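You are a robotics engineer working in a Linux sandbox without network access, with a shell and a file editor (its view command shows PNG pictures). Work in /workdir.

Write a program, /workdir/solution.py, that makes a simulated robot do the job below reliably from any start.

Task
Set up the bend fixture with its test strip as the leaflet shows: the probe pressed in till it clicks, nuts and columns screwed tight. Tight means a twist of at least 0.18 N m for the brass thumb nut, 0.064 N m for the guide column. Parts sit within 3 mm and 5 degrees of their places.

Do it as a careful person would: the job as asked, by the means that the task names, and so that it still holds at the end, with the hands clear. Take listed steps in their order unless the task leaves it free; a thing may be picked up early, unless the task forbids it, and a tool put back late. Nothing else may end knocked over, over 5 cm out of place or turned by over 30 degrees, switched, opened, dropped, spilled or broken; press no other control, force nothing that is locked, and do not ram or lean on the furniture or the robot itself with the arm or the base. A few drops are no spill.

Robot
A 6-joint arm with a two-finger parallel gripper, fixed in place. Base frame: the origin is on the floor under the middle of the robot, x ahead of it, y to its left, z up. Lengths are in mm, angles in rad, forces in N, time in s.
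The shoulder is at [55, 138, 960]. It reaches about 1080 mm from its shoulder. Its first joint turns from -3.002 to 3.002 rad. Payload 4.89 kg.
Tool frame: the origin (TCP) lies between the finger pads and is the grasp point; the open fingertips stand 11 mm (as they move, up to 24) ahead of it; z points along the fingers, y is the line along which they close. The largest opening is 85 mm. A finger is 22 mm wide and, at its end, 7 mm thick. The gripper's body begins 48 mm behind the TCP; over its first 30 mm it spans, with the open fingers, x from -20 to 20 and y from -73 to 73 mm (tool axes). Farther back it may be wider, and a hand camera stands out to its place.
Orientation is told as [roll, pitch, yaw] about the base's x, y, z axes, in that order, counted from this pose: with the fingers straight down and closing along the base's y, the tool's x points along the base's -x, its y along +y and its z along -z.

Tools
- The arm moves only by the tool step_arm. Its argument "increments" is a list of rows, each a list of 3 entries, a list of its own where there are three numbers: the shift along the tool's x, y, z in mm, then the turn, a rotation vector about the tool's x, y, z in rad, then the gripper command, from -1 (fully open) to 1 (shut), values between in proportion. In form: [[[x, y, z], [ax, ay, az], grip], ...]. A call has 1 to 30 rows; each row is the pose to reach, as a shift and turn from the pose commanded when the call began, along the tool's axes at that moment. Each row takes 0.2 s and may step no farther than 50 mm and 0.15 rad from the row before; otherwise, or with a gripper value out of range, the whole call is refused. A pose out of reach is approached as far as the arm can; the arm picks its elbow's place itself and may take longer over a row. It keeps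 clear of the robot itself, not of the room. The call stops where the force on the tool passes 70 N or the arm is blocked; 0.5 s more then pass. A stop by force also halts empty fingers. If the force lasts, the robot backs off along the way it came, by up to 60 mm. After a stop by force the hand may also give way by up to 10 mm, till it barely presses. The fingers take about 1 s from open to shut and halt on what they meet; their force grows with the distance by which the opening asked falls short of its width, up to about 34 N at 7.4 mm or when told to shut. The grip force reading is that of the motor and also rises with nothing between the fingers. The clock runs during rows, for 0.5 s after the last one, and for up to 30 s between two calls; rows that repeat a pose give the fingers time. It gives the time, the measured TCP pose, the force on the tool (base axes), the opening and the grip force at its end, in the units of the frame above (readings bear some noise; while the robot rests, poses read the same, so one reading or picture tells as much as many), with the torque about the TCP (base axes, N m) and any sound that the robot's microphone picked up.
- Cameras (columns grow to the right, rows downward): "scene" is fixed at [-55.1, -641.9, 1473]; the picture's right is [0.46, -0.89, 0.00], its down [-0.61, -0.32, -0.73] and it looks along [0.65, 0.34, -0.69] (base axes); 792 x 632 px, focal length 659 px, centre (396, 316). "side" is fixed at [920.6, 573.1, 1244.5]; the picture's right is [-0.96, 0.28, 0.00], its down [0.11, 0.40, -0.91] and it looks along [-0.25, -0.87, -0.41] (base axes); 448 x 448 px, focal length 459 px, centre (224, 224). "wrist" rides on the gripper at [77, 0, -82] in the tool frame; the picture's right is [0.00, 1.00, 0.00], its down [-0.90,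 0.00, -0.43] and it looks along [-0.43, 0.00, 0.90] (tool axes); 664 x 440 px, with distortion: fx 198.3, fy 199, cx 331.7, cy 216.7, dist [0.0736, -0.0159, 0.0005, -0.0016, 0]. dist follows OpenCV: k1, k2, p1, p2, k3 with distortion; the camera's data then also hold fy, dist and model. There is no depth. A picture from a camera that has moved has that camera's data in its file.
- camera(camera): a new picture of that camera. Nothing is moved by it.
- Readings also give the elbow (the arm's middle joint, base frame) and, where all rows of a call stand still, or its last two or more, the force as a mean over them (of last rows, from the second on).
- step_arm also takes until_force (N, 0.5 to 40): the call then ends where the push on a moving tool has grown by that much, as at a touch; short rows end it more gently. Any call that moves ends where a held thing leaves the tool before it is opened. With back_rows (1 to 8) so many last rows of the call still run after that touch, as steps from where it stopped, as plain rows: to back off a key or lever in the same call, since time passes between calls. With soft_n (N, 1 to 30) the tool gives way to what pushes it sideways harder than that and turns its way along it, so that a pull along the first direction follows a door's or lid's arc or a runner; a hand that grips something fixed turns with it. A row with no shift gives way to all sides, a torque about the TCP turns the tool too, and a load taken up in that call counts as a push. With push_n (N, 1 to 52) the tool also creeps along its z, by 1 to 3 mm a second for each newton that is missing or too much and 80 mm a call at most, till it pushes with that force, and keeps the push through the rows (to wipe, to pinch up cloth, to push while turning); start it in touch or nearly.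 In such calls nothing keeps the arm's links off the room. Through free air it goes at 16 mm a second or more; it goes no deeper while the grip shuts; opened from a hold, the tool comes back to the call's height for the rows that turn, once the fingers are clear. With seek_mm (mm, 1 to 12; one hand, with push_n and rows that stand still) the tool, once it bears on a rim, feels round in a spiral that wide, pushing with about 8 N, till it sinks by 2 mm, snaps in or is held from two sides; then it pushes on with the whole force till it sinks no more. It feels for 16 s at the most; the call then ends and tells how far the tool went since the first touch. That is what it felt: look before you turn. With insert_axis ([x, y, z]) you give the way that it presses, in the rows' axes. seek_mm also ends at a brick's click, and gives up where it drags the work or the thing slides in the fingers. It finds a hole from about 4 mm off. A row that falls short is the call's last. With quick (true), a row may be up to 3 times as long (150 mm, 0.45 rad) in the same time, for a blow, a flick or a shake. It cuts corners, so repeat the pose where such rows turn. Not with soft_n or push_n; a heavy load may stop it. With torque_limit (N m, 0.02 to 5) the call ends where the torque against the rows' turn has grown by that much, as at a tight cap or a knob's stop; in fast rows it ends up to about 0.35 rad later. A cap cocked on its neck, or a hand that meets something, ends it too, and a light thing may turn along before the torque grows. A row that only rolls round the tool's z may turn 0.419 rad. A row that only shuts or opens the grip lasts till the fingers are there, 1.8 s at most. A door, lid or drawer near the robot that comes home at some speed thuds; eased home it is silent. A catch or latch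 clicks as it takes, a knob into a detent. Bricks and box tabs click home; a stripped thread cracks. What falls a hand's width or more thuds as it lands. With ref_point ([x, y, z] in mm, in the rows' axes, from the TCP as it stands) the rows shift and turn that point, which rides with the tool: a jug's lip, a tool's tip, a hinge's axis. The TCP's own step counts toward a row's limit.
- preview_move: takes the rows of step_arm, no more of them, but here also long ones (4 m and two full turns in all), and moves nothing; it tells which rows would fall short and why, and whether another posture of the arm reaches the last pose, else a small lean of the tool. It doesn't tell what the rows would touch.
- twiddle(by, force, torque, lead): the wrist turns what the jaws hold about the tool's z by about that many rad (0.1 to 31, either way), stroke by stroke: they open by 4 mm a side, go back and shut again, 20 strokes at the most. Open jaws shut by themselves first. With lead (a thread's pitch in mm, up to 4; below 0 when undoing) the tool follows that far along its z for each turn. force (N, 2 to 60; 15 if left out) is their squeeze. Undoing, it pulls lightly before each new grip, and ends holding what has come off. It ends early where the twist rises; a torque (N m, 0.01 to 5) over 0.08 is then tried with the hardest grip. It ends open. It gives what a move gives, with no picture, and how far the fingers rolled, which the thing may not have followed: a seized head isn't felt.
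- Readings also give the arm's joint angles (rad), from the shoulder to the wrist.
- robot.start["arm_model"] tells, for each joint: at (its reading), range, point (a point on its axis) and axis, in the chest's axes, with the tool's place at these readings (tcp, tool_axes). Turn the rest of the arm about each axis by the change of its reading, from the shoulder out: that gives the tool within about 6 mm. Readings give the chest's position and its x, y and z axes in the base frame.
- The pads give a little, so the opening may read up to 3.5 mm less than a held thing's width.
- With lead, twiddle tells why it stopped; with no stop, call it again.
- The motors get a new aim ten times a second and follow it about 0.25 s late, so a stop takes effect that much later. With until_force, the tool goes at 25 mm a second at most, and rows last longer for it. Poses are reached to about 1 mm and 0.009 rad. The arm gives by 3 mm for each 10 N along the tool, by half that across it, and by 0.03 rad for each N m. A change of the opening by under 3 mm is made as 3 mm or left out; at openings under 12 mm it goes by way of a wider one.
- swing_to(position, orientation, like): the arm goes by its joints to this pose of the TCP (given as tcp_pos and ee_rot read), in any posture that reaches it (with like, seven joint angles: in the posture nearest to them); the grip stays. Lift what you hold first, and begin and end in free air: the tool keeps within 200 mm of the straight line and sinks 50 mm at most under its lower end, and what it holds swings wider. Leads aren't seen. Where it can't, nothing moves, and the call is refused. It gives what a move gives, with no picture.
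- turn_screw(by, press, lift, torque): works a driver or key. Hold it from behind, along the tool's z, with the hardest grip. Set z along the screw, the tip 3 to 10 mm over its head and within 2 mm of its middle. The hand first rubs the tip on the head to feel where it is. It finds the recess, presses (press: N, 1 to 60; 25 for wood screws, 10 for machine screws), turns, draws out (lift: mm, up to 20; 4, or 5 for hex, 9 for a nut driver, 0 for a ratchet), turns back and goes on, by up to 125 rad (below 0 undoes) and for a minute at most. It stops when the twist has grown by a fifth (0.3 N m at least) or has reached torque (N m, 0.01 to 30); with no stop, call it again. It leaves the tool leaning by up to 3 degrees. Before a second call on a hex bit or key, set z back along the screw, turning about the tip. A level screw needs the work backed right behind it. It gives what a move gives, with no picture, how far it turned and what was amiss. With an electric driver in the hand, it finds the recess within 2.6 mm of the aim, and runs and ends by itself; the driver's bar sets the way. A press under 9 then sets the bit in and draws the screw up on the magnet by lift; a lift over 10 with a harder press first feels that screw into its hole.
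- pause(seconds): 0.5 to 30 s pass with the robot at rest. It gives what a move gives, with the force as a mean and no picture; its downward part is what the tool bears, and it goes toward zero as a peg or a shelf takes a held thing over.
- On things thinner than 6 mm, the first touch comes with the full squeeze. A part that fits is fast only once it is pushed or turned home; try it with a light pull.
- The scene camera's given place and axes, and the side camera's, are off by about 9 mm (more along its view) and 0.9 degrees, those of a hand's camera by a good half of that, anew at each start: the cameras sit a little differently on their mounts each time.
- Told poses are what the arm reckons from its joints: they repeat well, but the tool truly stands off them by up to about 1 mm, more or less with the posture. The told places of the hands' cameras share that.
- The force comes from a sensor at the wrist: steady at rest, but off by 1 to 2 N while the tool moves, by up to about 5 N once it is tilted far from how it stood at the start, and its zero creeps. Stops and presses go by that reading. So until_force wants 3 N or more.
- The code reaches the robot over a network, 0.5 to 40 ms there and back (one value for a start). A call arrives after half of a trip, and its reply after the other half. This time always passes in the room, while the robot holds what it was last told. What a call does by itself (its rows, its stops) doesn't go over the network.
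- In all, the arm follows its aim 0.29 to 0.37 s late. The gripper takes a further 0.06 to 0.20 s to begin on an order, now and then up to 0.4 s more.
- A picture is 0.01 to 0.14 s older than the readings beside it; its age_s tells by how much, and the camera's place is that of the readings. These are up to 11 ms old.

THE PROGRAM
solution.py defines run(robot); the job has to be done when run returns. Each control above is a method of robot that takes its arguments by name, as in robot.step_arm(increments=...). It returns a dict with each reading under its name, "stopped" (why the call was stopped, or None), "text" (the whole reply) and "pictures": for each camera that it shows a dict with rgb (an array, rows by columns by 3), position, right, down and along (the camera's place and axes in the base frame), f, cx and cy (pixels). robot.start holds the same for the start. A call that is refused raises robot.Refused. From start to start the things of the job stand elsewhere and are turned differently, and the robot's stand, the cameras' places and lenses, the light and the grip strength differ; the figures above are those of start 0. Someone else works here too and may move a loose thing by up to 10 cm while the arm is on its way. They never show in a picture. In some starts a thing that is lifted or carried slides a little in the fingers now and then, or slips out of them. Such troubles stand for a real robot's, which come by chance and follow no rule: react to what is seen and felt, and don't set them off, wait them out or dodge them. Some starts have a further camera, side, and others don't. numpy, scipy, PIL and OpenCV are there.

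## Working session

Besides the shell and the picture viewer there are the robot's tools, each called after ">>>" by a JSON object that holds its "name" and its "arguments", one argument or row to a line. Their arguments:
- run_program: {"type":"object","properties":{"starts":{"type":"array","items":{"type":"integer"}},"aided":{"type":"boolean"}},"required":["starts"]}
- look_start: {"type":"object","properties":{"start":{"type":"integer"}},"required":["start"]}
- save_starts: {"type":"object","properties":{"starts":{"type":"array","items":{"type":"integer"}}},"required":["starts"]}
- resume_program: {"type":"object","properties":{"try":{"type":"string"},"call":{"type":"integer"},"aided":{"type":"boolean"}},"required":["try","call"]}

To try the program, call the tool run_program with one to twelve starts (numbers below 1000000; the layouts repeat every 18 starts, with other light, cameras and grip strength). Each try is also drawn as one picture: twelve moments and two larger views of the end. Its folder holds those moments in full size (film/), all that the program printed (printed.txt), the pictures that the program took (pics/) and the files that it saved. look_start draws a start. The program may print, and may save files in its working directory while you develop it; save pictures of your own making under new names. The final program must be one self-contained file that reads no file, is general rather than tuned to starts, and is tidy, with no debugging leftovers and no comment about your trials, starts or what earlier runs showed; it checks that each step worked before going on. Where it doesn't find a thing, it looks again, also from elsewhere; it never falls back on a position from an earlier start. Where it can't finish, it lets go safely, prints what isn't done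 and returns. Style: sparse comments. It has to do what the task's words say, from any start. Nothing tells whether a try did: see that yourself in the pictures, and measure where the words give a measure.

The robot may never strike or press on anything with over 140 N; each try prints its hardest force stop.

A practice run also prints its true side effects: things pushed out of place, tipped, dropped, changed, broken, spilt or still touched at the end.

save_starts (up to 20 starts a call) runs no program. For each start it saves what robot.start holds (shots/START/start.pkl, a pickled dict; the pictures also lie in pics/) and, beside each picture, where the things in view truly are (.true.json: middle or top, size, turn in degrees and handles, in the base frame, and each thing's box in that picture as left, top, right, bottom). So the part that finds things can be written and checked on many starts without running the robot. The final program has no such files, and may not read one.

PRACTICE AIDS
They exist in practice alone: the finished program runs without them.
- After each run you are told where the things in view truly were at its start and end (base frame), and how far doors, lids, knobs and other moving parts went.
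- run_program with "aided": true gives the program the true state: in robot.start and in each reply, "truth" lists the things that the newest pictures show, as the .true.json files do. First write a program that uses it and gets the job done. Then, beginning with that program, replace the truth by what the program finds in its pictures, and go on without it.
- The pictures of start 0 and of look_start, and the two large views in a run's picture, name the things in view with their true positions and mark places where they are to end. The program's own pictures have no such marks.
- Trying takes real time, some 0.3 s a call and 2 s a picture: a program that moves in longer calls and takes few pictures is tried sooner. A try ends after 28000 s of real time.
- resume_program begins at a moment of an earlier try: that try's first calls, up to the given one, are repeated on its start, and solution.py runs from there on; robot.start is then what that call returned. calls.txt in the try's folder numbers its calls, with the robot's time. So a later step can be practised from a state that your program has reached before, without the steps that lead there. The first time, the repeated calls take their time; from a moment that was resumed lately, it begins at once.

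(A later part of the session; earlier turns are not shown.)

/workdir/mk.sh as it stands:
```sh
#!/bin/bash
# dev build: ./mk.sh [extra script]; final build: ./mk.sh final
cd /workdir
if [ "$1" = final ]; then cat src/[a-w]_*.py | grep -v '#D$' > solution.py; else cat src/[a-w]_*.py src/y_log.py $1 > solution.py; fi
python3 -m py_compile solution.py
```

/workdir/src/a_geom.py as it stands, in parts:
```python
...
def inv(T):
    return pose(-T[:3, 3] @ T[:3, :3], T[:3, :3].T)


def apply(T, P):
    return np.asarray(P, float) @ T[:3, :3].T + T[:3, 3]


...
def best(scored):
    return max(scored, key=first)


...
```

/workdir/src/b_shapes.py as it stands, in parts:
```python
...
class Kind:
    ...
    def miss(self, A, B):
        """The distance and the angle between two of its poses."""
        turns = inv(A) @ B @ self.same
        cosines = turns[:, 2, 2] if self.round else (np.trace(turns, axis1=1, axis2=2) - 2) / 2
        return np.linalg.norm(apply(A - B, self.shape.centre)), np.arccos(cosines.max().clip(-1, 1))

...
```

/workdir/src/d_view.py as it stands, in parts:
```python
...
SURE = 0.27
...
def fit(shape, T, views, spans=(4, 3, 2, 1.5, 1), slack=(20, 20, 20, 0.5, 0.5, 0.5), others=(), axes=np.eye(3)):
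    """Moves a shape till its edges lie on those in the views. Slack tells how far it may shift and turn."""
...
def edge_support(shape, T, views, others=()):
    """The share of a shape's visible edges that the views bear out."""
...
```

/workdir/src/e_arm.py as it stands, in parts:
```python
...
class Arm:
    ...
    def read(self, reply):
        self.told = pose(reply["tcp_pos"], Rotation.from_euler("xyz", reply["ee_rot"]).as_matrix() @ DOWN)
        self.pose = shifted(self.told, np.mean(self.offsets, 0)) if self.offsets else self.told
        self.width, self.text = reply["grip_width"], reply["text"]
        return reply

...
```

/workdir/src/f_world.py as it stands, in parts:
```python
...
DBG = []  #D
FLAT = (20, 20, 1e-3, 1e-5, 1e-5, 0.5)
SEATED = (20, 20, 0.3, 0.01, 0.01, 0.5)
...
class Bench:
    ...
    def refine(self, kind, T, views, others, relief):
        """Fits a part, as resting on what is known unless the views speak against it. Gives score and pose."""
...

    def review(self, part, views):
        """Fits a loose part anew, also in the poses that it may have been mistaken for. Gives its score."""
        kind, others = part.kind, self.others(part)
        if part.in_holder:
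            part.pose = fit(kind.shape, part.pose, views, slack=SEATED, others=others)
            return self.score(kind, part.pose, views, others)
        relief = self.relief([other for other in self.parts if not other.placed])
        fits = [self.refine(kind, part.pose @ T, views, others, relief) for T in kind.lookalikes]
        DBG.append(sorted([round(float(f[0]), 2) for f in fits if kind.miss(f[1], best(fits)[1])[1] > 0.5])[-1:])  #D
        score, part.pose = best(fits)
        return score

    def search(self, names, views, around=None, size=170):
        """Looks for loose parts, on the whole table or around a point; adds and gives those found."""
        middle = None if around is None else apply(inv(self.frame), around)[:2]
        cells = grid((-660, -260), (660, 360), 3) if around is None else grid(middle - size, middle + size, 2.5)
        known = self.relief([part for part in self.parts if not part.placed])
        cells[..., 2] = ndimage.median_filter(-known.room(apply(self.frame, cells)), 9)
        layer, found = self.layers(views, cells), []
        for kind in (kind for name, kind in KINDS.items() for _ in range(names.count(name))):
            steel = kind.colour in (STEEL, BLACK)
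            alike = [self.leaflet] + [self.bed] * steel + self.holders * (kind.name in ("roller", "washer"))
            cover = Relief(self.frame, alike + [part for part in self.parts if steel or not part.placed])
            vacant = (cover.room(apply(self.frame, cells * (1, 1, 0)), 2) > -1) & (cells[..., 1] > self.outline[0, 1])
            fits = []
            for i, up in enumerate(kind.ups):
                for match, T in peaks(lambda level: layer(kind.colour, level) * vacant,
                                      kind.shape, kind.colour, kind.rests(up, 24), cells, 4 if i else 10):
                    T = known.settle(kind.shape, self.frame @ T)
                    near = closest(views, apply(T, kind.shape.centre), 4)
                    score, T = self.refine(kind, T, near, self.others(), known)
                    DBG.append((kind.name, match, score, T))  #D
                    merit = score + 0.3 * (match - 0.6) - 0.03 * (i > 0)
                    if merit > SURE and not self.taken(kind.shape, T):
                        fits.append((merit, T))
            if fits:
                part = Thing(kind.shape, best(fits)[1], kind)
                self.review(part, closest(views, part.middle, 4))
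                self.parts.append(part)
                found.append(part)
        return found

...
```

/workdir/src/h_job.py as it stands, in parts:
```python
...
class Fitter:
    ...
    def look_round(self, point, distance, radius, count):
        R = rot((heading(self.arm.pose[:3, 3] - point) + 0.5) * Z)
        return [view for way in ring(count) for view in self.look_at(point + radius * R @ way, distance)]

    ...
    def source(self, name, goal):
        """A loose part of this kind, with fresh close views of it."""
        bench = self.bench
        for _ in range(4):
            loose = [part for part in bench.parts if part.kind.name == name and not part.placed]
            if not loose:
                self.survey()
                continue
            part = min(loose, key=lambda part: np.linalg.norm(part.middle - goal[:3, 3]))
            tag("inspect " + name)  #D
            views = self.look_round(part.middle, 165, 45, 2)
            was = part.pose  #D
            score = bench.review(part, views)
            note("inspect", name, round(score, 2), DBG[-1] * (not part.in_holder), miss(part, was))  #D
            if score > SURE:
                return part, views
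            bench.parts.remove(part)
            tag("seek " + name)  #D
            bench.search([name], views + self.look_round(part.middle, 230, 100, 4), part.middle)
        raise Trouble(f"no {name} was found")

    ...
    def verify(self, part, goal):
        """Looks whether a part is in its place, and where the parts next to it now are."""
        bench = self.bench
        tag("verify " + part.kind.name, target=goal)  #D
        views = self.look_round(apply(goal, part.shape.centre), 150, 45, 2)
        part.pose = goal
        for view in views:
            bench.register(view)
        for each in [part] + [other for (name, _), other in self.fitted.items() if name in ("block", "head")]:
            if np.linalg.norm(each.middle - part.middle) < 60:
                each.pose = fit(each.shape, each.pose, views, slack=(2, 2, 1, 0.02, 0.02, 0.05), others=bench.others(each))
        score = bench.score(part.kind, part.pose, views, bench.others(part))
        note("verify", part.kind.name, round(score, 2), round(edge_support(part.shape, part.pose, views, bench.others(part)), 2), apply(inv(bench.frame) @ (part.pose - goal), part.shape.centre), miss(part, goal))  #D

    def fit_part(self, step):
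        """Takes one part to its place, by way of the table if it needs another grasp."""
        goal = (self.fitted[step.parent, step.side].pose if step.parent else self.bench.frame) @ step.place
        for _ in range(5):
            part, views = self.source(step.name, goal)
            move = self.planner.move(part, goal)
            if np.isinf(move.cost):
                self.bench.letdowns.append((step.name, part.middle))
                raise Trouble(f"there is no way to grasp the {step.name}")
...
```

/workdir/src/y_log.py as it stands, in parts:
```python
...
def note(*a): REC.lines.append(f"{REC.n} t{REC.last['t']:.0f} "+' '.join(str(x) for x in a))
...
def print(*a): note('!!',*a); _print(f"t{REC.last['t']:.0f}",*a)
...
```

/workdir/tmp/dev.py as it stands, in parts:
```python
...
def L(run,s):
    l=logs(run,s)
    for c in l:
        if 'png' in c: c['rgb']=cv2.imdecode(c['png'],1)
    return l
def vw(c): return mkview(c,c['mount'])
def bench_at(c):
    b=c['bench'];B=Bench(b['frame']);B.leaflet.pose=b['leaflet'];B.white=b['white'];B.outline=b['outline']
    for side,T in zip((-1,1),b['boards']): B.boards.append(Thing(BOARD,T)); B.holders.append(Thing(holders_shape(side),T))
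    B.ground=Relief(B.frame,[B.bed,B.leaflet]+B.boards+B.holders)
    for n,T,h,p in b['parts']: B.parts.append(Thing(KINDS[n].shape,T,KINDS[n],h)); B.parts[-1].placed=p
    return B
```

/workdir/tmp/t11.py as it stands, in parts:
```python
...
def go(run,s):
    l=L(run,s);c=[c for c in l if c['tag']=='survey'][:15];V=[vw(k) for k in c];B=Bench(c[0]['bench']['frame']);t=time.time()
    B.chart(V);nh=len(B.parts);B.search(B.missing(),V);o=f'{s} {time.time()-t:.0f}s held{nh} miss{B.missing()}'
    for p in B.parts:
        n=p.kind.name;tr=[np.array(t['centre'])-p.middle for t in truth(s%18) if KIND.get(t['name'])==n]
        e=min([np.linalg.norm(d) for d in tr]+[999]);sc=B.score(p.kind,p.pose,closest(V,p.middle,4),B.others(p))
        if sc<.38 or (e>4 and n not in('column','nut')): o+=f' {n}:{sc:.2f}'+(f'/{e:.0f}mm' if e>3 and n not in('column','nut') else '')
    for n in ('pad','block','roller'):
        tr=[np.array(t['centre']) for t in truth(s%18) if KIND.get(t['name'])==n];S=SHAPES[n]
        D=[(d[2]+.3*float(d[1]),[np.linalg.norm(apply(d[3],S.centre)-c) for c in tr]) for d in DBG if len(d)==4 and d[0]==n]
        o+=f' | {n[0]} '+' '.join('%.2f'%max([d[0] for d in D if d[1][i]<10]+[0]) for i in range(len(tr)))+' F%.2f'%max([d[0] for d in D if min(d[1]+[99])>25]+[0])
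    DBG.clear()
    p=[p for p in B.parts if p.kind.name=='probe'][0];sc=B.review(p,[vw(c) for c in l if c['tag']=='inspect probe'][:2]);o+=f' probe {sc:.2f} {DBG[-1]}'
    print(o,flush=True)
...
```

```bash
cd /workdir; python3 - <<'E'
p='/workdir/src/f_world.py'; s=open(p).read()
a=s.index('    def review');b=s.index('    def search')
s=s[:a]+'''    def review(self, part, views):
        """Fits a loose part anew. Gives its score, and the best one of a pose that it might be mistaken for."""
        kind, others = part.kind, self.others(part)
        if part.in_holder:
            part.pose = fit(kind.shape, part.pose, views, slack=SEATED, others=others)
            return self.score(kind, part.pose, views, others), 0
        relief = self.relief([other for other in self.parts if not other.placed])
        fits = [self.refine(kind, part.pose @ T, views, others, relief) for T in kind.lookalikes]
        score, part.pose = best(fits)
        return score, max([rival for rival, T in fits if kind.miss(T, part.pose)[1] > 0.5], default=0)

'''+s[b:]
open(p,'w').write(s)
p='/workdir/src/h_job.py'; s=open(p).read()
s=s.replace('''            score = bench.review(part, views)
            note("inspect", name, round(score, 2), DBG[-1] * (not part.in_holder), miss(part, was))  #D
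''','''            score, rival = bench.review(part, views)
            note("inspect", name, round(score, 2), round(rival, 2), miss(part, was))  #D
            if SURE < score < rival + 0.08:
                views += self.look_round(part.middle, 135, 20, 3)
                score, rival = bench.review(part, views)
                note("inspect more", name, round(score, 2), round(rival, 2), miss(part, was))  #D
''')
a=s.index('        for each in [part] + [other for');b=s.index('    def fit_part')
s=s[:a]+'''        seen = fit(part.shape, goal, views, slack=(2, 2, 1, 0.02, 0.02, 0.05), others=bench.others(part))
        for each in [part] + [other for (name, _), other in self.fitted.items() if name in ("block", "head")]:
            if np.linalg.norm(each.middle - part.middle) < 60:
                each.pose = fit(each.shape, each.pose, views, (3, 2, 1.5, 1), FLAT, bench.others(each))
        score = bench.score(part.kind, seen, views, bench.others(part))
        note("verify", part.kind.name, round(score, 2), round(edge_support(part.shape, seen, views, bench.others(part)), 2), apply(inv(bench.frame) @ (seen - goal), part.shape.centre), np.degrees(part.kind.miss(seen, goal)[1]).round(1))  #D

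'''+s[b:]
open(p,'w').write(s)
E
./mk.sh; cd tmp; sed -i 's/probe {sc:.2f} {DBG\[-1\]}/probe {np.array(sc)}/' t11.py; cat > t10.py <<'E'
from dev import *
for s in (5,8):
  l=L(13,s);C=[c for c in l if c['tag'] in('inspect probe','pick probe')];B=bench_at(C[-1]);p=[p for p in B.parts if p.kind.name=='probe'][0];T=p.pose
  for V in ([0],[1],[2],[0,1,2]): p.pose=T;print(np.array(B.review(p,[vw(C[i]) for i in V])),np.array(p.kind.miss(T,p.pose)))
E
python3 t10.py;  OMP_NUM_THREADS=1 python3 fake.py 12 >/dev/null; grep -E '!!|STEP|Error' notes.txt | cut -c1-200 | tr '\n' ';'
```

```text
[0.33 0.3 ] [1.84 0.01]
[0.59 0.43] [0.92 0.04]
[0.66 0.43] [0.27 0.02]
[0.51 0.36] [0.23 0.02]
[0.48 0.35] [0.59 0.01]
[0.56 0.52] [2.06 3.13]
[0.49 0.38] [0.48 0.01]
[0.47 0.44] [0.35 0.01]
47 t54 == STEP probe 0;71 t84 == STEP block 1;94 t109 == STEP block -1;117 t135 == STEP washer 1;140 t159 == STEP washer -1;163 t182 == STEP nut 1;189 t208 == STEP nut -1;215 t234 == STEP roller 1;238 t259 == STEP roller -1;262 t292 == STEP pin 1;285 t318 == STEP pin -1;308 t342 == STEP strip 0;331 t368 == STEP column 1;357 t396 == STEP column -1;383 t425 == STEP head 0;503 t546 !! Trying again: no head was found.;624 t664 !! Trying again: no head was found.;745 t782 !! Trying again: no head was found.;866 t901 !! Trying again: no head was found.;890 t930 == STEP bush 1;913 t958 == STEP bush -1;936 t987 == STEP pad 0;960 t1013 !! The bend fixture is set up.;
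```

>>> {"name": "run_program", "arguments": {
  "starts": [18,19,20,21,22,23,24,28,30,31,33,34],
  "aided": true
}}

```text
start 18: the program ran to its end; ended at 1440 s after 957 calls; force stops 1, the hardest at 70 N; side effects: none; picture: runs/014_start18/film.png
truly, at the start (base frame, mm): bend fixture bed middle [661.0, -314.0, 763.0], turned -135.0 degrees; support block middle [985.0, -219.0, 759.0], turned -110.0 degrees; thick washer middle [775.0, -75.0, 755.0], turned -141.0 degrees; support roller middle [850.0, -273.0, 749.0], turned -129.0 degrees; stop pin middle [813.0, -121.0, 778.0], turned -141.0 degrees; bronze bush middle [857.0, -84.0, 760.0], turned -141.0 degrees; support block middle [287.0, -445.0, 761.0], turned 60.0 degrees; thick washer middle [439.0, -430.0, 755.0], turned -135.0 degrees; support roller middle [309.0, -544.0, 752.0], turned 143.0 degrees; stop pin middle [481.0, -472.0, 778.0], turned -135.0 degrees; bronze bush middle [440.0, -513.0, 760.0], turned -135.0 degrees; brass test strip middle [929.0, -134.0, 756.0], turned -141.0 degrees; loading head middle [442.0, -674.0, 758.0], turned 49.0 degrees; load pad middle [608.0, -541.0, 752.0], turned 158.0 degrees; deflection probe middle [1000.0, -60.0, 750.0], turned 35.0 degrees; brass thumb nut middle [818.0, -39.0, 756.0], turned -141.0 degrees
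truly, at the end (base frame, mm): bend fixture bed middle [661.0, -314.0, 763.0], turned -135.0 degrees; support block middle [712.0, -264.0, 775.0], turned 45.0 degrees; thick washer middle [592.0, -383.0, 771.0], turned 179.0 degrees; support roller middle [850.0, -273.0, 749.0], turned -129.0 degrees; stop pin middle [813.0, -121.0, 778.0], turned -141.0 degrees; bronze bush middle [857.0, -84.0, 760.0], turned -141.0 degrees; support block middle [611.0, -365.0, 775.0], turned -135.0 degrees; thick washer middle [427.0, -432.0, 756.0], turned -87.0 degrees; support roller middle [303.0, -550.0, 752.0], turned 145.0 degrees; stop pin middle [460.0, -472.0, 778.0], turned -129.0 degrees; bronze bush middle [423.0, -517.0, 760.0], turned -130.0 degrees; brass test strip middle [929.0, -134.0, 756.0], turned -141.0 degrees; loading head middle [442.0, -674.0, 758.0], turned 49.0 degrees; load pad middle [608.0, -541.0, 752.0], turned 158.0 degrees; deflection probe middle [662.0, -315.0, 773.0], turned -76.0 degrees; brass thumb nut middle [818.0, -39.0, 756.0], turned -141.0 degrees
t275 Trying again: the fingers did not close on the washer as they should.
t290 Trying again: the fingers did not close on the washer as they should.
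t518 Trying again: no washer was found.
t695 Trying again: no washer was found.
t875 Trying again: no washer was found.
t1060 Trying again: no washer was found.
t1241 Trying again: no washer was found.
t1427 Stopped: no washer was found. Not fitted: washer, nut, nut, roller, roller, pin, pin, strip, column, column, head, bush, bush, pad.

start 19: the program ran to its end; ended at 1419 s after 910 calls; force stops 0; side effects: none; picture: runs/014_start19/film.png
truly, at the start (base frame, mm): bend fixture bed middle [661.0, -314.0, 763.0], turned -135.0 degrees; support block middle [734.0, -2.0, 761.0], turned 85.0 degrees; thick washer middle [776.0, -89.0, 755.0], turned -129.0 degrees; support roller middle [634.0, -130.0, 749.0], turned 89.0 degrees; stop pin middle [822.0, -127.0, 778.0], turned -129.0 degrees; bronze bush middle [859.0, -82.0, 760.0], turned -129.0 degrees; support block middle [545.0, -243.0, 755.0], turned -32.0 degrees; thick washer middle [438.0, -427.0, 755.0], turned -134.0 degrees; support roller middle [498.0, -339.0, 749.0], turned 141.0 degrees; stop pin middle [481.0, -469.0, 778.0], turned -134.0 degrees; bronze bush middle [440.0, -511.0, 760.0], turned -134.0 degrees; brass test strip middle [939.0, -117.0, 756.0], turned -129.0 degrees; loading head middle [312.0, -628.0, 755.0], turned -143.0 degrees; load pad middle [417.0, -690.0, 752.0], turned 144.0 degrees; deflection probe middle [907.0, -256.0, 750.0], turned -120.0 degrees; brass thumb nut middle [811.0, -45.0, 756.0], turned -129.0 degrees
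truly, at the end (base frame, mm): bend fixture bed middle [661.0, -314.0, 763.0], turned -135.0 degrees; support block middle [712.0, -264.0, 775.0], turned 45.0 degrees; thick washer middle [593.0, -383.0, 771.0], turned -152.0 degrees; support roller middle [634.0, -130.0, 749.0], turned 89.0 degrees; stop pin middle [822.0, -127.0, 778.0], turned -129.0 degrees; bronze bush middle [859.0, -82.0, 760.0], turned -129.0 degrees; support block middle [611.0, -365.0, 775.0], turned -135.0 degrees; thick washer middle [449.0, -421.0, 756.0], turned -62.0 degrees; support roller middle [498.0, -339.0, 749.0], turned 141.0 degrees; stop pin middle [501.0, -462.0, 778.0], turned -139.0 degrees; bronze bush middle [457.0, -500.0, 760.0], turned -139.0 degrees; brass test strip middle [939.0, -117.0, 756.0], turned -129.0 degrees; loading head middle [312.0, -628.0, 755.0], turned -143.0 degrees; load pad middle [417.0, -690.0, 752.0], turned 144.0 degrees; deflection probe middle [661.0, -315.0, 773.0], turned -129.0 degrees; brass thumb nut middle [811.0, -45.0, 756.0], turned -129.0 degrees
t238 Trying again: the fingers did not close on the washer as they should.
t461 Trying again: no washer was found.
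t646 Trying again: no washer was found.
t836 Trying again: no washer was found.
t1025 Trying again: no washer was found.
t1215 Trying again: no washer was found.
t1404 Stopped: no washer was found. Not fitted: washer, nut, nut, roller, roller, pin, pin, strip, column, column, head, bush, bush, pad.

start 20: the program ran to its end; ended at 1302 s after 514 calls; force stops 0; side effects: none; picture: runs/014_start20/film.png
truly, at the start (base frame, mm): bend fixture bed middle [626.0, -208.0, 763.0], turned -135.0 degrees; support block middle [796.0, -135.0, 755.0], turned -36.0 degrees; thick washer middle [760.0, 27.0, 755.0], turned -135.0 degrees; support roller middle [602.0, -37.0, 749.0], turned -83.0 degrees; stop pin middle [802.0, -15.0, 778.0], turned -135.0 degrees; bronze bush middle [843.0, 26.0, 760.0], turned -135.0 degrees; support block middle [222.0, -494.0, 755.0], turned 167.0 degrees; thick washer middle [403.0, -324.0, 755.0], turned -135.0 degrees; support roller middle [313.0, -518.0, 749.0], turned 107.0 degrees; stop pin middle [446.0, -366.0, 778.0], turned -135.0 degrees; bronze bush middle [405.0, -407.0, 760.0], turned -135.0 degrees; brass test strip middle [919.0, -17.0, 756.0], turned -135.0 degrees; loading head middle [565.0, -450.0, 761.0], turned -55.0 degrees; load pad middle [512.0, -406.0, 758.0], turned 25.0 degrees; deflection probe middle [751.0, -223.0, 750.0], turned 132.0 degrees; brass thumb nut middle [799.0, 67.0, 756.0], turned -135.0 degrees
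truly, at the end (base frame, mm): bend fixture bed middle [626.0, -208.0, 763.0], turned -135.0 degrees; support block middle [576.0, -258.0, 775.0], turned -135.0 degrees; thick washer middle [695.0, -139.0, 771.0], turned -166.0 degrees; support roller middle [595.0, -241.0, 789.0], turned 44.0 degrees; stop pin middle [676.0, -158.0, 788.0], turned -151.0 degrees; bronze bush middle [591.0, -174.0, 829.0], turned -150.0 degrees; support block middle [676.0, -158.0, 775.0], turned 45.0 degrees; thick washer middle [557.0, -277.0, 771.0], turned -119.0 degrees; support roller middle [658.0, -177.0, 789.0], turned -134.0 degrees; stop pin middle [577.0, -257.0, 788.0], turned -120.0 degrees; bronze bush middle [661.0, -243.0, 829.0], turned -105.0 degrees; brass test strip middle [626.0, -210.0, 797.0], turned -135.0 degrees; loading head middle [626.0, -208.0, 815.0], turned -135.0 degrees; load pad middle [626.0, -208.0, 832.0], turned 54.0 degrees; deflection probe middle [626.0, -208.0, 772.0], turned -15.0 degrees; brass thumb nut middle [694.0, -140.0, 783.0], turned -161.0 degrees
t1302 The bend fixture is set up.

start 21: the program ran to its end; ended at 369 s after 242 calls; force stops 0; side effects: none; picture: runs/014_start21/film.png
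truly, at the start (base frame, mm): bend fixture bed middle [661.0, -244.0, 763.0], turned -135.0 degrees; support block middle [844.0, 155.0, 761.0], turned -138.0 degrees; thick washer middle [778.0, 0.0, 755.0], turned -146.0 degrees; support roller middle [984.0, 38.0, 749.0], turned 97.0 degrees; stop pin middle [812.0, -50.0, 778.0], turned -146.0 degrees; bronze bush middle [860.0, -17.0, 760.0], turned -146.0 degrees; support block middle [371.0, -315.0, 761.0], turned -31.0 degrees; thick washer middle [439.0, -359.0, 755.0], turned -135.0 degrees; support roller middle [277.0, -459.0, 749.0], turned 57.0 degrees; stop pin middle [481.0, -401.0, 778.0], turned -135.0 degrees; bronze bush middle [440.0, -442.0, 760.0], turned -135.0 degrees; brass test strip middle [926.0, -74.0, 756.0], turned -146.0 degrees; loading head middle [561.0, -659.0, 755.0], turned 16.0 degrees; load pad middle [526.0, -358.0, 752.0], turned 142.0 degrees; deflection probe middle [843.0, -257.0, 750.0], turned 76.0 degrees; brass thumb nut middle [825.0, 31.0, 756.0], turned -146.0 degrees
truly, at the end (base frame, mm): bend fixture bed middle [661.0, -244.0, 763.0], turned -135.0 degrees; support block middle [710.0, -194.0, 775.0], turned 45.0 degrees; thick washer middle [778.0, 0.0, 755.0], turned -146.0 degrees; support roller middle [984.0, 38.0, 749.0], turned 97.0 degrees; stop pin middle [812.0, -50.0, 778.0], turned -146.0 degrees; bronze bush middle [860.0, -17.0, 760.0], turned -146.0 degrees; support block middle [611.0, -294.0, 775.0], turned -135.0 degrees; thick washer middle [437.0, -386.0, 755.0], turned -109.0 degrees; support roller middle [270.0, -468.0, 749.0], turned 56.0 degrees; stop pin middle [479.0, -426.0, 778.0], turned -134.0 degrees; bronze bush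 middle [439.0, -467.0, 760.0], turned -134.0 degrees; brass test strip middle [926.0, -74.0, 756.0], turned -146.0 degrees; loading head middle [561.0, -659.0, 755.0], turned 16.0 degrees; load pad middle [526.0, -358.0, 752.0], turned 142.0 degrees; deflection probe middle [661.0, -243.0, 772.0], turned 151.0 degrees; brass thumb nut middle [825.0, 31.0, 756.0], turned -146.0 degrees
t249 Trying again: the fingers did not close on the washer as they should.
t279 Trying again: the fingers did not close on the washer as they should.
t294 Trying again: the fingers did not close on the washer as they should.
t312 Trying again: the fingers did not close on the washer as they should.
t334 Trying again: the fingers did not close on the washer as they should.
t368 Stopped: the fingers did not close on the washer as they should. Not fitted: washer, washer, nut, nut, roller, roller, pin, pin, strip, column, column, head, bush, bush, pad.

start 22: the program ran to its end; ended at 1389 s after 865 calls; force stops 0; side effects: none; picture: runs/014_start22/film.png
truly, at the start (base frame, mm): bend fixture bed middle [767.0, -279.0, 763.0], turned -135.0 degrees; support block middle [948.0, -216.0, 755.0], turned 126.0 degrees; thick washer middle [896.0, -42.0, 755.0], turned -137.0 degrees; support roller middle [873.0, -132.0, 749.0], turned -174.0 degrees; stop pin middle [937.0, -86.0, 778.0], turned -137.0 degrees; bronze bush middle [980.0, -47.0, 760.0], turned -137.0 degrees; support block middle [707.0, -163.0, 755.0], turned 23.0 degrees; thick washer middle [544.0, -395.0, 755.0], turned -135.0 degrees; support roller middle [624.0, -213.0, 749.0], turned 171.0 degrees; stop pin middle [587.0, -437.0, 778.0], turned -135.0 degrees; bronze bush middle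 [546.0, -478.0, 760.0], turned -135.0 degrees; brass test strip middle [1054.0, -93.0, 756.0], turned -137.0 degrees; loading head middle [428.0, -599.0, 755.0], turned -92.0 degrees; load pad middle [608.0, -386.0, 752.0], turned -101.0 degrees; deflection probe middle [735.0, -80.0, 750.0], turned -129.0 degrees; brass thumb nut middle [938.0, -4.0, 756.0], turned -137.0 degrees
truly, at the end (base frame, mm): bend fixture bed middle [767.0, -279.0, 763.0], turned -135.0 degrees; support block middle [818.0, -229.0, 775.0], turned 44.0 degrees; thick washer middle [699.0, -348.0, 771.0], turned -134.0 degrees; support roller middle [873.0, -132.0, 749.0], turned -174.0 degrees; stop pin middle [937.0, -86.0, 778.0], turned -137.0 degrees; bronze bush middle [980.0, -47.0, 760.0], turned -137.0 degrees; support block middle [717.0, -329.0, 775.0], turned -135.0 degrees; thick washer middle [716.0, -331.0, 771.0], turned 45.0 degrees; support roller middle [624.0, -213.0, 749.0], turned 171.0 degrees; stop pin middle [587.0, -437.0, 778.0], turned -135.0 degrees; bronze bush middle [546.0, -478.0, 760.0], turned -135.0 degrees; brass test strip middle [1054.0, -93.0, 756.0], turned -137.0 degrees; loading head middle [428.0, -599.0, 755.0], turned -92.0 degrees; load pad middle [608.0, -386.0, 752.0], turned -101.0 degrees; deflection probe middle [767.0, -279.0, 772.0], turned -104.0 degrees; brass thumb nut middle [938.0, -4.0, 756.0], turned -137.0 degrees
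t245 Trying again: the washer did not go in.
t493 Trying again: no washer was found.
t678 Trying again: no washer was found.
t863 Trying again: no washer was found.
t1027 Trying again: no washer was found.
t1214 Trying again: no washer was found.
t1374 Stopped: no washer was found. Not fitted: washer, nut, nut, roller, roller, pin, pin, strip, column, column, head, bush, bush, pad.

start 23: the program ran to its end; ended at 344 s after 228 calls; force stops 0; side effects: none; picture: runs/014_start23/film.png
truly, at the start (base frame, mm): bend fixture bed middle [732.0, -315.0, 763.0], turned -135.0 degrees; support block middle [1003.0, 80.0, 755.0], turned -62.0 degrees; thick washer middle [847.0, -92.0, 755.0], turned -135.0 degrees; support roller middle [771.0, -57.0, 752.0], turned 92.0 degrees; stop pin middle [890.0, -134.0, 778.0], turned -135.0 degrees; bronze bush middle [931.0, -93.0, 760.0], turned -135.0 degrees; support block middle [631.0, -201.0, 755.0], turned -83.0 degrees; thick washer middle [509.0, -430.0, 755.0], turned -135.0 degrees; support roller middle [621.0, -672.0, 752.0], turned -139.0 degrees; stop pin middle [552.0, -472.0, 778.0], turned -135.0 degrees; bronze bush middle [511.0, -513.0, 760.0], turned -135.0 degrees; brass test strip middle [1006.0, -136.0, 756.0], turned -135.0 degrees; loading head middle [389.0, -496.0, 761.0], turned 52.0 degrees; load pad middle [618.0, -478.0, 752.0], turned 108.0 degrees; deflection probe middle [789.0, -90.0, 753.0], turned -156.0 degrees; brass thumb nut middle [887.0, -52.0, 756.0], turned -135.0 degrees
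truly, at the end (base frame, mm): bend fixture bed middle [732.0, -315.0, 763.0], turned -135.0 degrees; support block middle [782.0, -264.0, 775.0], turned 46.0 degrees; thick washer middle [847.0, -92.0, 755.0], turned -135.0 degrees; support roller middle [771.0, -57.0, 752.0], turned 92.0 degrees; stop pin middle [890.0, -134.0, 778.0], turned -135.0 degrees; bronze bush middle [931.0, -93.0, 760.0], turned -135.0 degrees; support block middle [683.0, -364.0, 775.0], turned -134.0 degrees; thick washer middle [501.0, -433.0, 747.0], turned 31.0 degrees; support roller middle [620.0, -674.0, 752.0], turned -135.0 degrees; stop pin middle [534.0, -489.0, 778.0], turned -129.0 degrees; bronze bush middle [498.0, -533.0, 760.0], turned -129.0 degrees; brass test strip middle [1006.0, -136.0, 756.0], turned -135.0 degrees; loading head middle [377.0, -526.0, 761.0], turned 57.0 degrees; load pad middle [618.0, -478.0, 752.0], turned 108.0 degrees; deflection probe middle [732.0, -315.0, 772.0], turned 150.0 degrees; brass thumb nut middle [887.0, -52.0, 756.0], turned -135.0 degrees
t243 Trying again: the fingers did not close on the washer as they should.
t257 Trying again: the fingers did not close on the washer as they should.
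t287 Trying again: the fingers did not close on the washer as they should.
t310 Trying again: the washer is no longer where it was.
t323 Trying again: the fingers did not close on the washer as they should.
t342 Stopped: the fingers did not close on the washer as they should. Not fitted: washer, washer, nut, nut, roller, roller, pin, pin, strip, column, column, head, bush, bush, pad.

start 24: the program ran to its end; ended at 397 s after 259 calls; force stops 0; side effects: none; picture: runs/014_start24/film.png
truly, at the start (base frame, mm): bend fixture bed middle [590.0, -244.0, 763.0], turned -135.0 degrees; support block middle [838.0, 159.0, 755.0], turned 177.0 degrees; thick washer middle [706.0, -21.0, 755.0], turned -135.0 degrees; support roller middle [799.0, -221.0, 749.0], turned 3.0 degrees; stop pin middle [748.0, -64.0, 778.0], turned -135.0 degrees; bronze bush middle [789.0, -23.0, 760.0], turned -135.0 degrees; support block middle [486.0, -108.0, 755.0], turned -120.0 degrees; thick washer middle [368.0, -359.0, 755.0], turned -135.0 degrees; support roller middle [298.0, -542.0, 749.0], turned 49.0 degrees; stop pin middle [410.0, -402.0, 778.0], turned -135.0 degrees; bronze bush middle [369.0, -443.0, 760.0], turned -135.0 degrees; brass test strip middle [865.0, -66.0, 756.0], turned -135.0 degrees; loading head middle [421.0, -588.0, 761.0], turned 100.0 degrees; load pad middle [548.0, -438.0, 752.0], turned -119.0 degrees; deflection probe middle [918.0, 20.0, 750.0], turned -65.0 degrees; brass thumb nut middle [745.0, 18.0, 756.0], turned -135.0 degrees
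truly, at the end (base frame, mm): bend fixture bed middle [590.0, -244.0, 763.0], turned -135.0 degrees; support block middle [641.0, -194.0, 775.0], turned 44.0 degrees; thick washer middle [717.0, -12.0, 756.0], turned 134.0 degrees; support roller middle [799.0, -221.0, 749.0], turned 3.0 degrees; stop pin middle [763.0, -48.0, 778.0], turned -140.0 degrees; bronze bush middle [806.0, -12.0, 760.0], turned -140.0 degrees; support block middle [540.0, -294.0, 775.0], turned -135.0 degrees; thick washer middle [373.0, -358.0, 755.0], turned -131.0 degrees; support roller middle [298.0, -542.0, 749.0], turned 49.0 degrees; stop pin middle [414.0, -401.0, 778.0], turned -136.0 degrees; bronze bush middle [372.0, -441.0, 760.0], turned -136.0 degrees; brass test strip middle [878.0, -61.0, 756.0], turned -140.0 degrees; loading head middle [422.0, -588.0, 761.0], turned 99.0 degrees; load pad middle [548.0, -438.0, 752.0], turned -119.0 degrees; deflection probe middle [589.0, -243.0, 773.0], turned 119.0 degrees; brass thumb nut middle [766.0, 33.0, 756.0], turned -140.0 degrees
t204 Trying again: the arm was stopped on its way.
t287 Trying again: the fingers did not close on the washer as they should.
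t315 Trying again: the fingers did not close on the washer as they should.
t331 Trying again: the fingers did not close on the washer as they should.
t349 Trying again: the fingers did not close on the washer as they should.
t381 Trying again: the fingers did not close on the washer as they should.
t396 Stopped: the fingers did not close on the washer as they should. Not fitted: washer, washer, nut, nut, roller, roller, pin, pin, strip, column, column, head, bush, bush, pad.

start 28: the program ran to its end; ended at 1169 s after 746 calls; force stops 1, the hardest at 199 N; side effects: none; picture: runs/014_start28/film.png
truly, at the start (base frame, mm): bend fixture bed middle [520.0, -244.0, 763.0], turned -135.0 degrees; support block middle [696.0, -252.0, 755.0], turned -126.0 degrees; thick washer middle [635.0, -21.0, 755.0], turned -135.0 degrees; support roller middle [614.0, 130.0, 749.0], turned -30.0 degrees; stop pin middle [677.0, -63.0, 778.0], turned -135.0 degrees; bronze bush middle [718.0, -22.0, 760.0], turned -135.0 degrees; support block middle [177.0, -350.0, 761.0], turned 96.0 degrees; thick washer middle [297.0, -359.0, 755.0], turned -135.0 degrees; support roller middle [409.0, -603.0, 752.0], turned -100.0 degrees; stop pin middle [340.0, -402.0, 778.0], turned -135.0 degrees; bronze bush middle [299.0, -443.0, 760.0], turned -135.0 degrees; brass test strip middle [794.0, -65.0, 756.0], turned -135.0 degrees; loading head middle [327.0, -577.0, 762.0], turned -32.0 degrees; load pad middle [487.0, -489.0, 752.0], turned -21.0 degrees; deflection probe middle [599.0, -68.0, 750.0], turned 173.0 degrees; brass thumb nut middle [675.0, 19.0, 756.0], turned -135.0 degrees
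truly, at the end (base frame, mm): bend fixture bed middle [520.0, -243.0, 763.0], turned -135.0 degrees; support block middle [470.0, -294.0, 775.0], turned -135.0 degrees; thick washer middle [588.0, -174.0, 771.0], turned -148.0 degrees; support roller middle [614.0, 130.0, 749.0], turned -30.0 degrees; stop pin middle [677.0, -63.0, 778.0], turned -135.0 degrees; bronze bush middle [718.0, -22.0, 760.0], turned -135.0 degrees; support block middle [568.0, -193.0, 775.0], turned 45.0 degrees; thick washer middle [452.0, -312.0, 771.0], turned -109.0 degrees; support roller middle [409.0, -603.0, 752.0], turned -100.0 degrees; stop pin middle [340.0, -402.0, 778.0], turned -135.0 degrees; bronze bush middle [299.0, -443.0, 760.0], turned -135.0 degrees; brass test strip middle [794.0, -65.0, 756.0], turned -135.0 degrees; loading head middle [327.0, -577.0, 762.0], turned -32.0 degrees; load pad middle [487.0, -489.0, 752.0], turned -21.0 degrees; deflection probe middle [520.0, -243.0, 772.0], turned 118.0 degrees; brass thumb nut middle [675.0, 19.0, 756.0], turned -135.0 degrees
t262 Trying again: the washer did not go in.
t410 Trying again: no washer was found.
t590 Trying again: no washer was found.
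t777 Trying again: no washer was found.
t968 Trying again: no washer was found.
t1155 Stopped: no washer was found. Not fitted: washer, nut, nut, roller, roller, pin, pin, strip, column, column, head, bush, bush, pad.

start 30: the program ran to its end; ended at 343 s after 239 calls; force stops 0; side effects: none; picture: runs/014_start30/film.png
truly, at the start (base frame, mm): bend fixture bed middle [591.0, -244.0, 763.0], turned -135.0 degrees; support block middle [712.0, -138.0, 755.0], turned -48.0 degrees; thick washer middle [717.0, 17.0, 755.0], turned -147.0 degrees; support roller middle [906.0, 134.0, 749.0], turned 60.0 degrees; stop pin middle [750.0, -33.0, 778.0], turned -147.0 degrees; bronze bush middle [798.0, -1.0, 760.0], turned -147.0 degrees; support block middle [430.0, -325.0, 755.0], turned -52.0 degrees; thick washer middle [368.0, -359.0, 755.0], turned -135.0 degrees; support roller middle [449.0, -480.0, 755.0], turned 121.0 degrees; stop pin middle [410.0, -401.0, 778.0], turned -135.0 degrees; bronze bush middle [369.0, -443.0, 760.0], turned -135.0 degrees; brass test strip middle [864.0, -59.0, 756.0], turned -147.0 degrees; loading head middle [235.0, -543.0, 755.0], turned -43.0 degrees; load pad middle [363.0, -264.0, 752.0], turned 161.0 degrees; deflection probe middle [663.0, -308.0, 750.0], turned 19.0 degrees; brass thumb nut middle [764.0, 48.0, 756.0], turned -147.0 degrees
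truly, at the end (base frame, mm): bend fixture bed middle [591.0, -244.0, 763.0], turned -135.0 degrees; support block middle [641.0, -193.0, 775.0], turned 45.0 degrees; thick washer middle [721.0, 25.0, 755.0], turned -156.0 degrees; support roller middle [906.0, 134.0, 749.0], turned 60.0 degrees; stop pin middle [752.0, -28.0, 778.0], turned -148.0 degrees; bronze bush middle [801.0, 3.0, 760.0], turned -148.0 degrees; support block middle [540.0, -294.0, 775.0], turned -135.0 degrees; thick washer middle [369.0, -359.0, 755.0], turned -136.0 degrees; support roller middle [449.0, -480.0, 755.0], turned 121.0 degrees; stop pin middle [410.0, -401.0, 778.0], turned -135.0 degrees; bronze bush middle [369.0, -442.0, 760.0], turned -135.0 degrees; brass test strip middle [865.0, -56.0, 756.0], turned -148.0 degrees; loading head middle [235.0, -543.0, 755.0], turned -43.0 degrees; load pad middle [363.0, -264.0, 752.0], turned 161.0 degrees; deflection probe middle [591.0, -244.0, 772.0], turned 2.0 degrees; brass thumb nut middle [767.0, 53.0, 756.0], turned -148.0 degrees
t233 Trying again: the fingers did not close on the washer as they should.
t250 Trying again: the fingers did not close on the washer as they should.
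t266 Trying again: the fingers did not close on the washer as they should.
t281 Trying again: the fingers did not close on the washer as they should.
t312 Trying again: the fingers did not close on the washer as they should.
t342 Stopped: the fingers did not close on the washer as they should. Not fitted: washer, washer, nut, nut, roller, roller, pin, pin, strip, column, column, head, bush, bush, pad.

start 31: the program ran to its end; ended at 1316 s after 546 calls; force stops 0; side effects: none; picture: runs/014_start31/film.png
truly, at the start (base frame, mm): bend fixture bed middle [767.0, -279.0, 763.0], turned -135.0 degrees; support block middle [945.0, -198.0, 759.0], turned -97.0 degrees; thick washer middle [869.0, -37.0, 755.0], turned -138.0 degrees; support roller middle [1114.0, -104.0, 755.0], turned -80.0 degrees; stop pin middle [909.0, -81.0, 778.0], turned -138.0 degrees; bronze bush middle [952.0, -42.0, 760.0], turned -138.0 degrees; support block middle [489.0, -619.0, 758.0], turned -173.0 degrees; thick washer middle [544.0, -395.0, 755.0], turned -135.0 degrees; support roller middle [395.0, -595.0, 749.0], turned 53.0 degrees; stop pin middle [587.0, -437.0, 778.0], turned -135.0 degrees; bronze bush middle [546.0, -478.0, 760.0], turned -135.0 degrees; brass test strip middle [1026.0, -89.0, 756.0], turned -138.0 degrees; loading head middle [658.0, -498.0, 761.0], turned -62.0 degrees; load pad middle [686.0, -636.0, 752.0], turned -141.0 degrees; deflection probe middle [1076.0, 59.0, 750.0], turned 22.0 degrees; brass thumb nut middle [910.0, 1.0, 756.0], turned -138.0 degrees
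truly, at the end (base frame, mm): bend fixture bed middle [767.0, -279.0, 763.0], turned -135.0 degrees; support block middle [717.0, -329.0, 775.0], turned -135.0 degrees; support roller middle [735.0, -312.0, 789.0], turned -136.0 degrees; stop pin middle [816.0, -230.0, 788.0], turned -152.0 degrees; bronze bush middle [733.0, -245.0, 829.0], turned -151.0 degrees; support block middle [817.0, -230.0, 775.0], turned 44.0 degrees; thick washer middle [698.0, -348.0, 771.0], turned -106.0 degrees; support roller middle [797.0, -248.0, 789.0], turned -136.0 degrees; stop pin middle [717.0, -329.0, 788.0], turned -116.0 degrees; bronze bush middle [802.0, -314.0, 829.0], turned -105.0 degrees; brass test strip middle [767.0, -280.0, 797.0], turned -135.0 degrees; loading head middle [768.0, -279.0, 815.0], turned -135.0 degrees; load pad middle [768.0, -279.0, 832.0], turned -111.0 degrees; deflection probe middle [767.0, -279.0, 773.0], turned -122.0 degrees; brass thumb nut middle [836.0, -211.0, 783.0], turned -148.0 degrees; guide column middle [733.0, -245.0, 802.0], turned -164.0 degrees
t1316 The bend fixture is set up.

start 33: the program ran to its end; ended at 397 s after 268 calls; force stops 0; side effects: none; picture: runs/014_start33/film.png
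truly, at the start (base frame, mm): bend fixture bed middle [661.0, -314.0, 763.0], turned -135.0 degrees; support block middle [666.0, -105.0, 755.0], turned 105.0 degrees; thick washer middle [795.0, -82.0, 755.0], turned -135.0 degrees; support roller middle [867.0, -284.0, 749.0], turned 107.0 degrees; stop pin middle [837.0, -125.0, 778.0], turned -135.0 degrees; bronze bush middle [878.0, -84.0, 760.0], turned -135.0 degrees; support block middle [258.0, -450.0, 759.0], turned -137.0 degrees; thick washer middle [439.0, -430.0, 755.0], turned -135.0 degrees; support roller middle [480.0, -360.0, 749.0], turned 21.0 degrees; stop pin middle [481.0, -472.0, 778.0], turned -135.0 degrees; bronze bush middle [440.0, -513.0, 760.0], turned -135.0 degrees; brass test strip middle [954.0, -127.0, 756.0], turned -135.0 degrees; loading head middle [558.0, -520.0, 761.0], turned -21.0 degrees; load pad middle [306.0, -589.0, 752.0], turned -135.0 degrees; deflection probe middle [755.0, -13.0, 756.0], turned -26.0 degrees; brass thumb nut middle [835.0, -43.0, 756.0], turned -135.0 degrees
truly, at the end (base frame, mm): bend fixture bed middle [661.0, -314.0, 763.0], turned -135.0 degrees; support block middle [611.0, -365.0, 775.0], turned -135.0 degrees; thick washer middle [809.0, -64.0, 756.0], turned -46.0 degrees; support roller middle [867.0, -284.0, 749.0], turned 107.0 degrees; stop pin middle [855.0, -106.0, 778.0], turned -142.0 degrees; bronze bush middle [901.0, -70.0, 760.0], turned -142.0 degrees; support block middle [711.0, -265.0, 775.0], turned 44.0 degrees; thick washer middle [592.0, -384.0, 771.0], turned -119.0 degrees; support roller middle [480.0, -360.0, 749.0], turned 21.0 degrees; stop pin middle [481.0, -472.0, 778.0], turned -135.0 degrees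; bronze bush middle [440.0, -513.0, 760.0], turned -135.0 degrees; brass test strip middle [971.0, -122.0, 756.0], turned -142.0 degrees; loading head middle [558.0, -520.0, 761.0], turned -21.0 degrees; load pad middle [306.0, -589.0, 752.0], turned -135.0 degrees; deflection probe middle [661.0, -316.0, 773.0], turned -73.0 degrees; brass thumb nut middle [861.0, -25.0, 756.0], turned -141.0 degrees
t260 Trying again: the fingers did not close on the washer as they should.
t290 Trying again: the fingers did not close on the washer as they should.
t319 Trying again: the fingers did not close on the washer as they should.
t348 Trying again: the fingers did not close on the washer as they should.
t381 Trying again: the fingers did not close on the washer as they should.
t395 Stopped: the fingers did not close on the washer as they should. Not fitted: washer, nut, nut, roller, roller, pin, pin, strip, column, column, head, bush, bush, pad.

start 34: the program ran to its end; ended at 1262 s after 522 calls; force stops 0; side effects: none; picture: runs/014_start34/film.png
truly, at the start (base frame, mm): bend fixture bed middle [626.0, -279.0, 763.0], turned -135.0 degrees; support block middle [604.0, -84.0, 755.0], turned 163.0 degrees; thick washer middle [748.0, -49.0, 755.0], turned -138.0 degrees; support roller middle [718.0, 105.0, 749.0], turned 118.0 degrees; stop pin middle [787.0, -94.0, 778.0], turned -138.0 degrees; bronze bush middle [831.0, -55.0, 760.0], turned -138.0 degrees; support block middle [416.0, -273.0, 755.0], turned 162.0 degrees; thick washer middle [403.0, -394.0, 755.0], turned -135.0 degrees; support roller middle [502.0, -565.0, 755.0], turned -38.0 degrees; stop pin middle [446.0, -437.0, 778.0], turned -135.0 degrees; bronze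 bush middle [405.0, -478.0, 760.0], turned -135.0 degrees; brass test strip middle [904.0, -103.0, 756.0], turned -138.0 degrees; loading head middle [506.0, -399.0, 755.0], turned 54.0 degrees; load pad middle [307.0, -370.0, 758.0], turned -154.0 degrees; deflection probe middle [932.0, 75.0, 750.0], turned 52.0 degrees; brass thumb nut middle [789.0, -12.0, 756.0], turned -138.0 degrees
truly, at the end (base frame, mm): bend fixture bed middle [626.0, -279.0, 763.0], turned -135.0 degrees; support block middle [676.0, -229.0, 775.0], turned 46.0 degrees; thick washer middle [695.0, -210.0, 771.0], turned -73.0 degrees; support roller middle [658.0, -247.0, 789.0], turned -134.0 degrees; stop pin middle [676.0, -229.0, 788.0], turned -149.0 degrees; bronze bush middle [591.0, -244.0, 829.0], turned -165.0 degrees; support block middle [576.0, -329.0, 775.0], turned -134.0 degrees; thick washer middle [557.0, -348.0, 771.0], turned 177.0 degrees; support roller middle [593.0, -312.0, 789.0], turned 46.0 degrees; stop pin middle [576.0, -329.0, 788.0], turned -113.0 degrees; bronze bush middle [660.0, -314.0, 829.0], turned -105.0 degrees; brass test strip middle [625.0, -278.0, 797.0], turned -135.0 degrees; loading head middle [625.0, -279.0, 815.0], turned 45.0 degrees; load pad middle [625.0, -279.0, 832.0], turned -124.0 degrees; deflection probe middle [626.0, -279.0, 773.0], turned 136.0 degrees; brass thumb nut middle [694.0, -210.0, 783.0], turned -150.0 degrees
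t1262 The bend fixture is set up.
```

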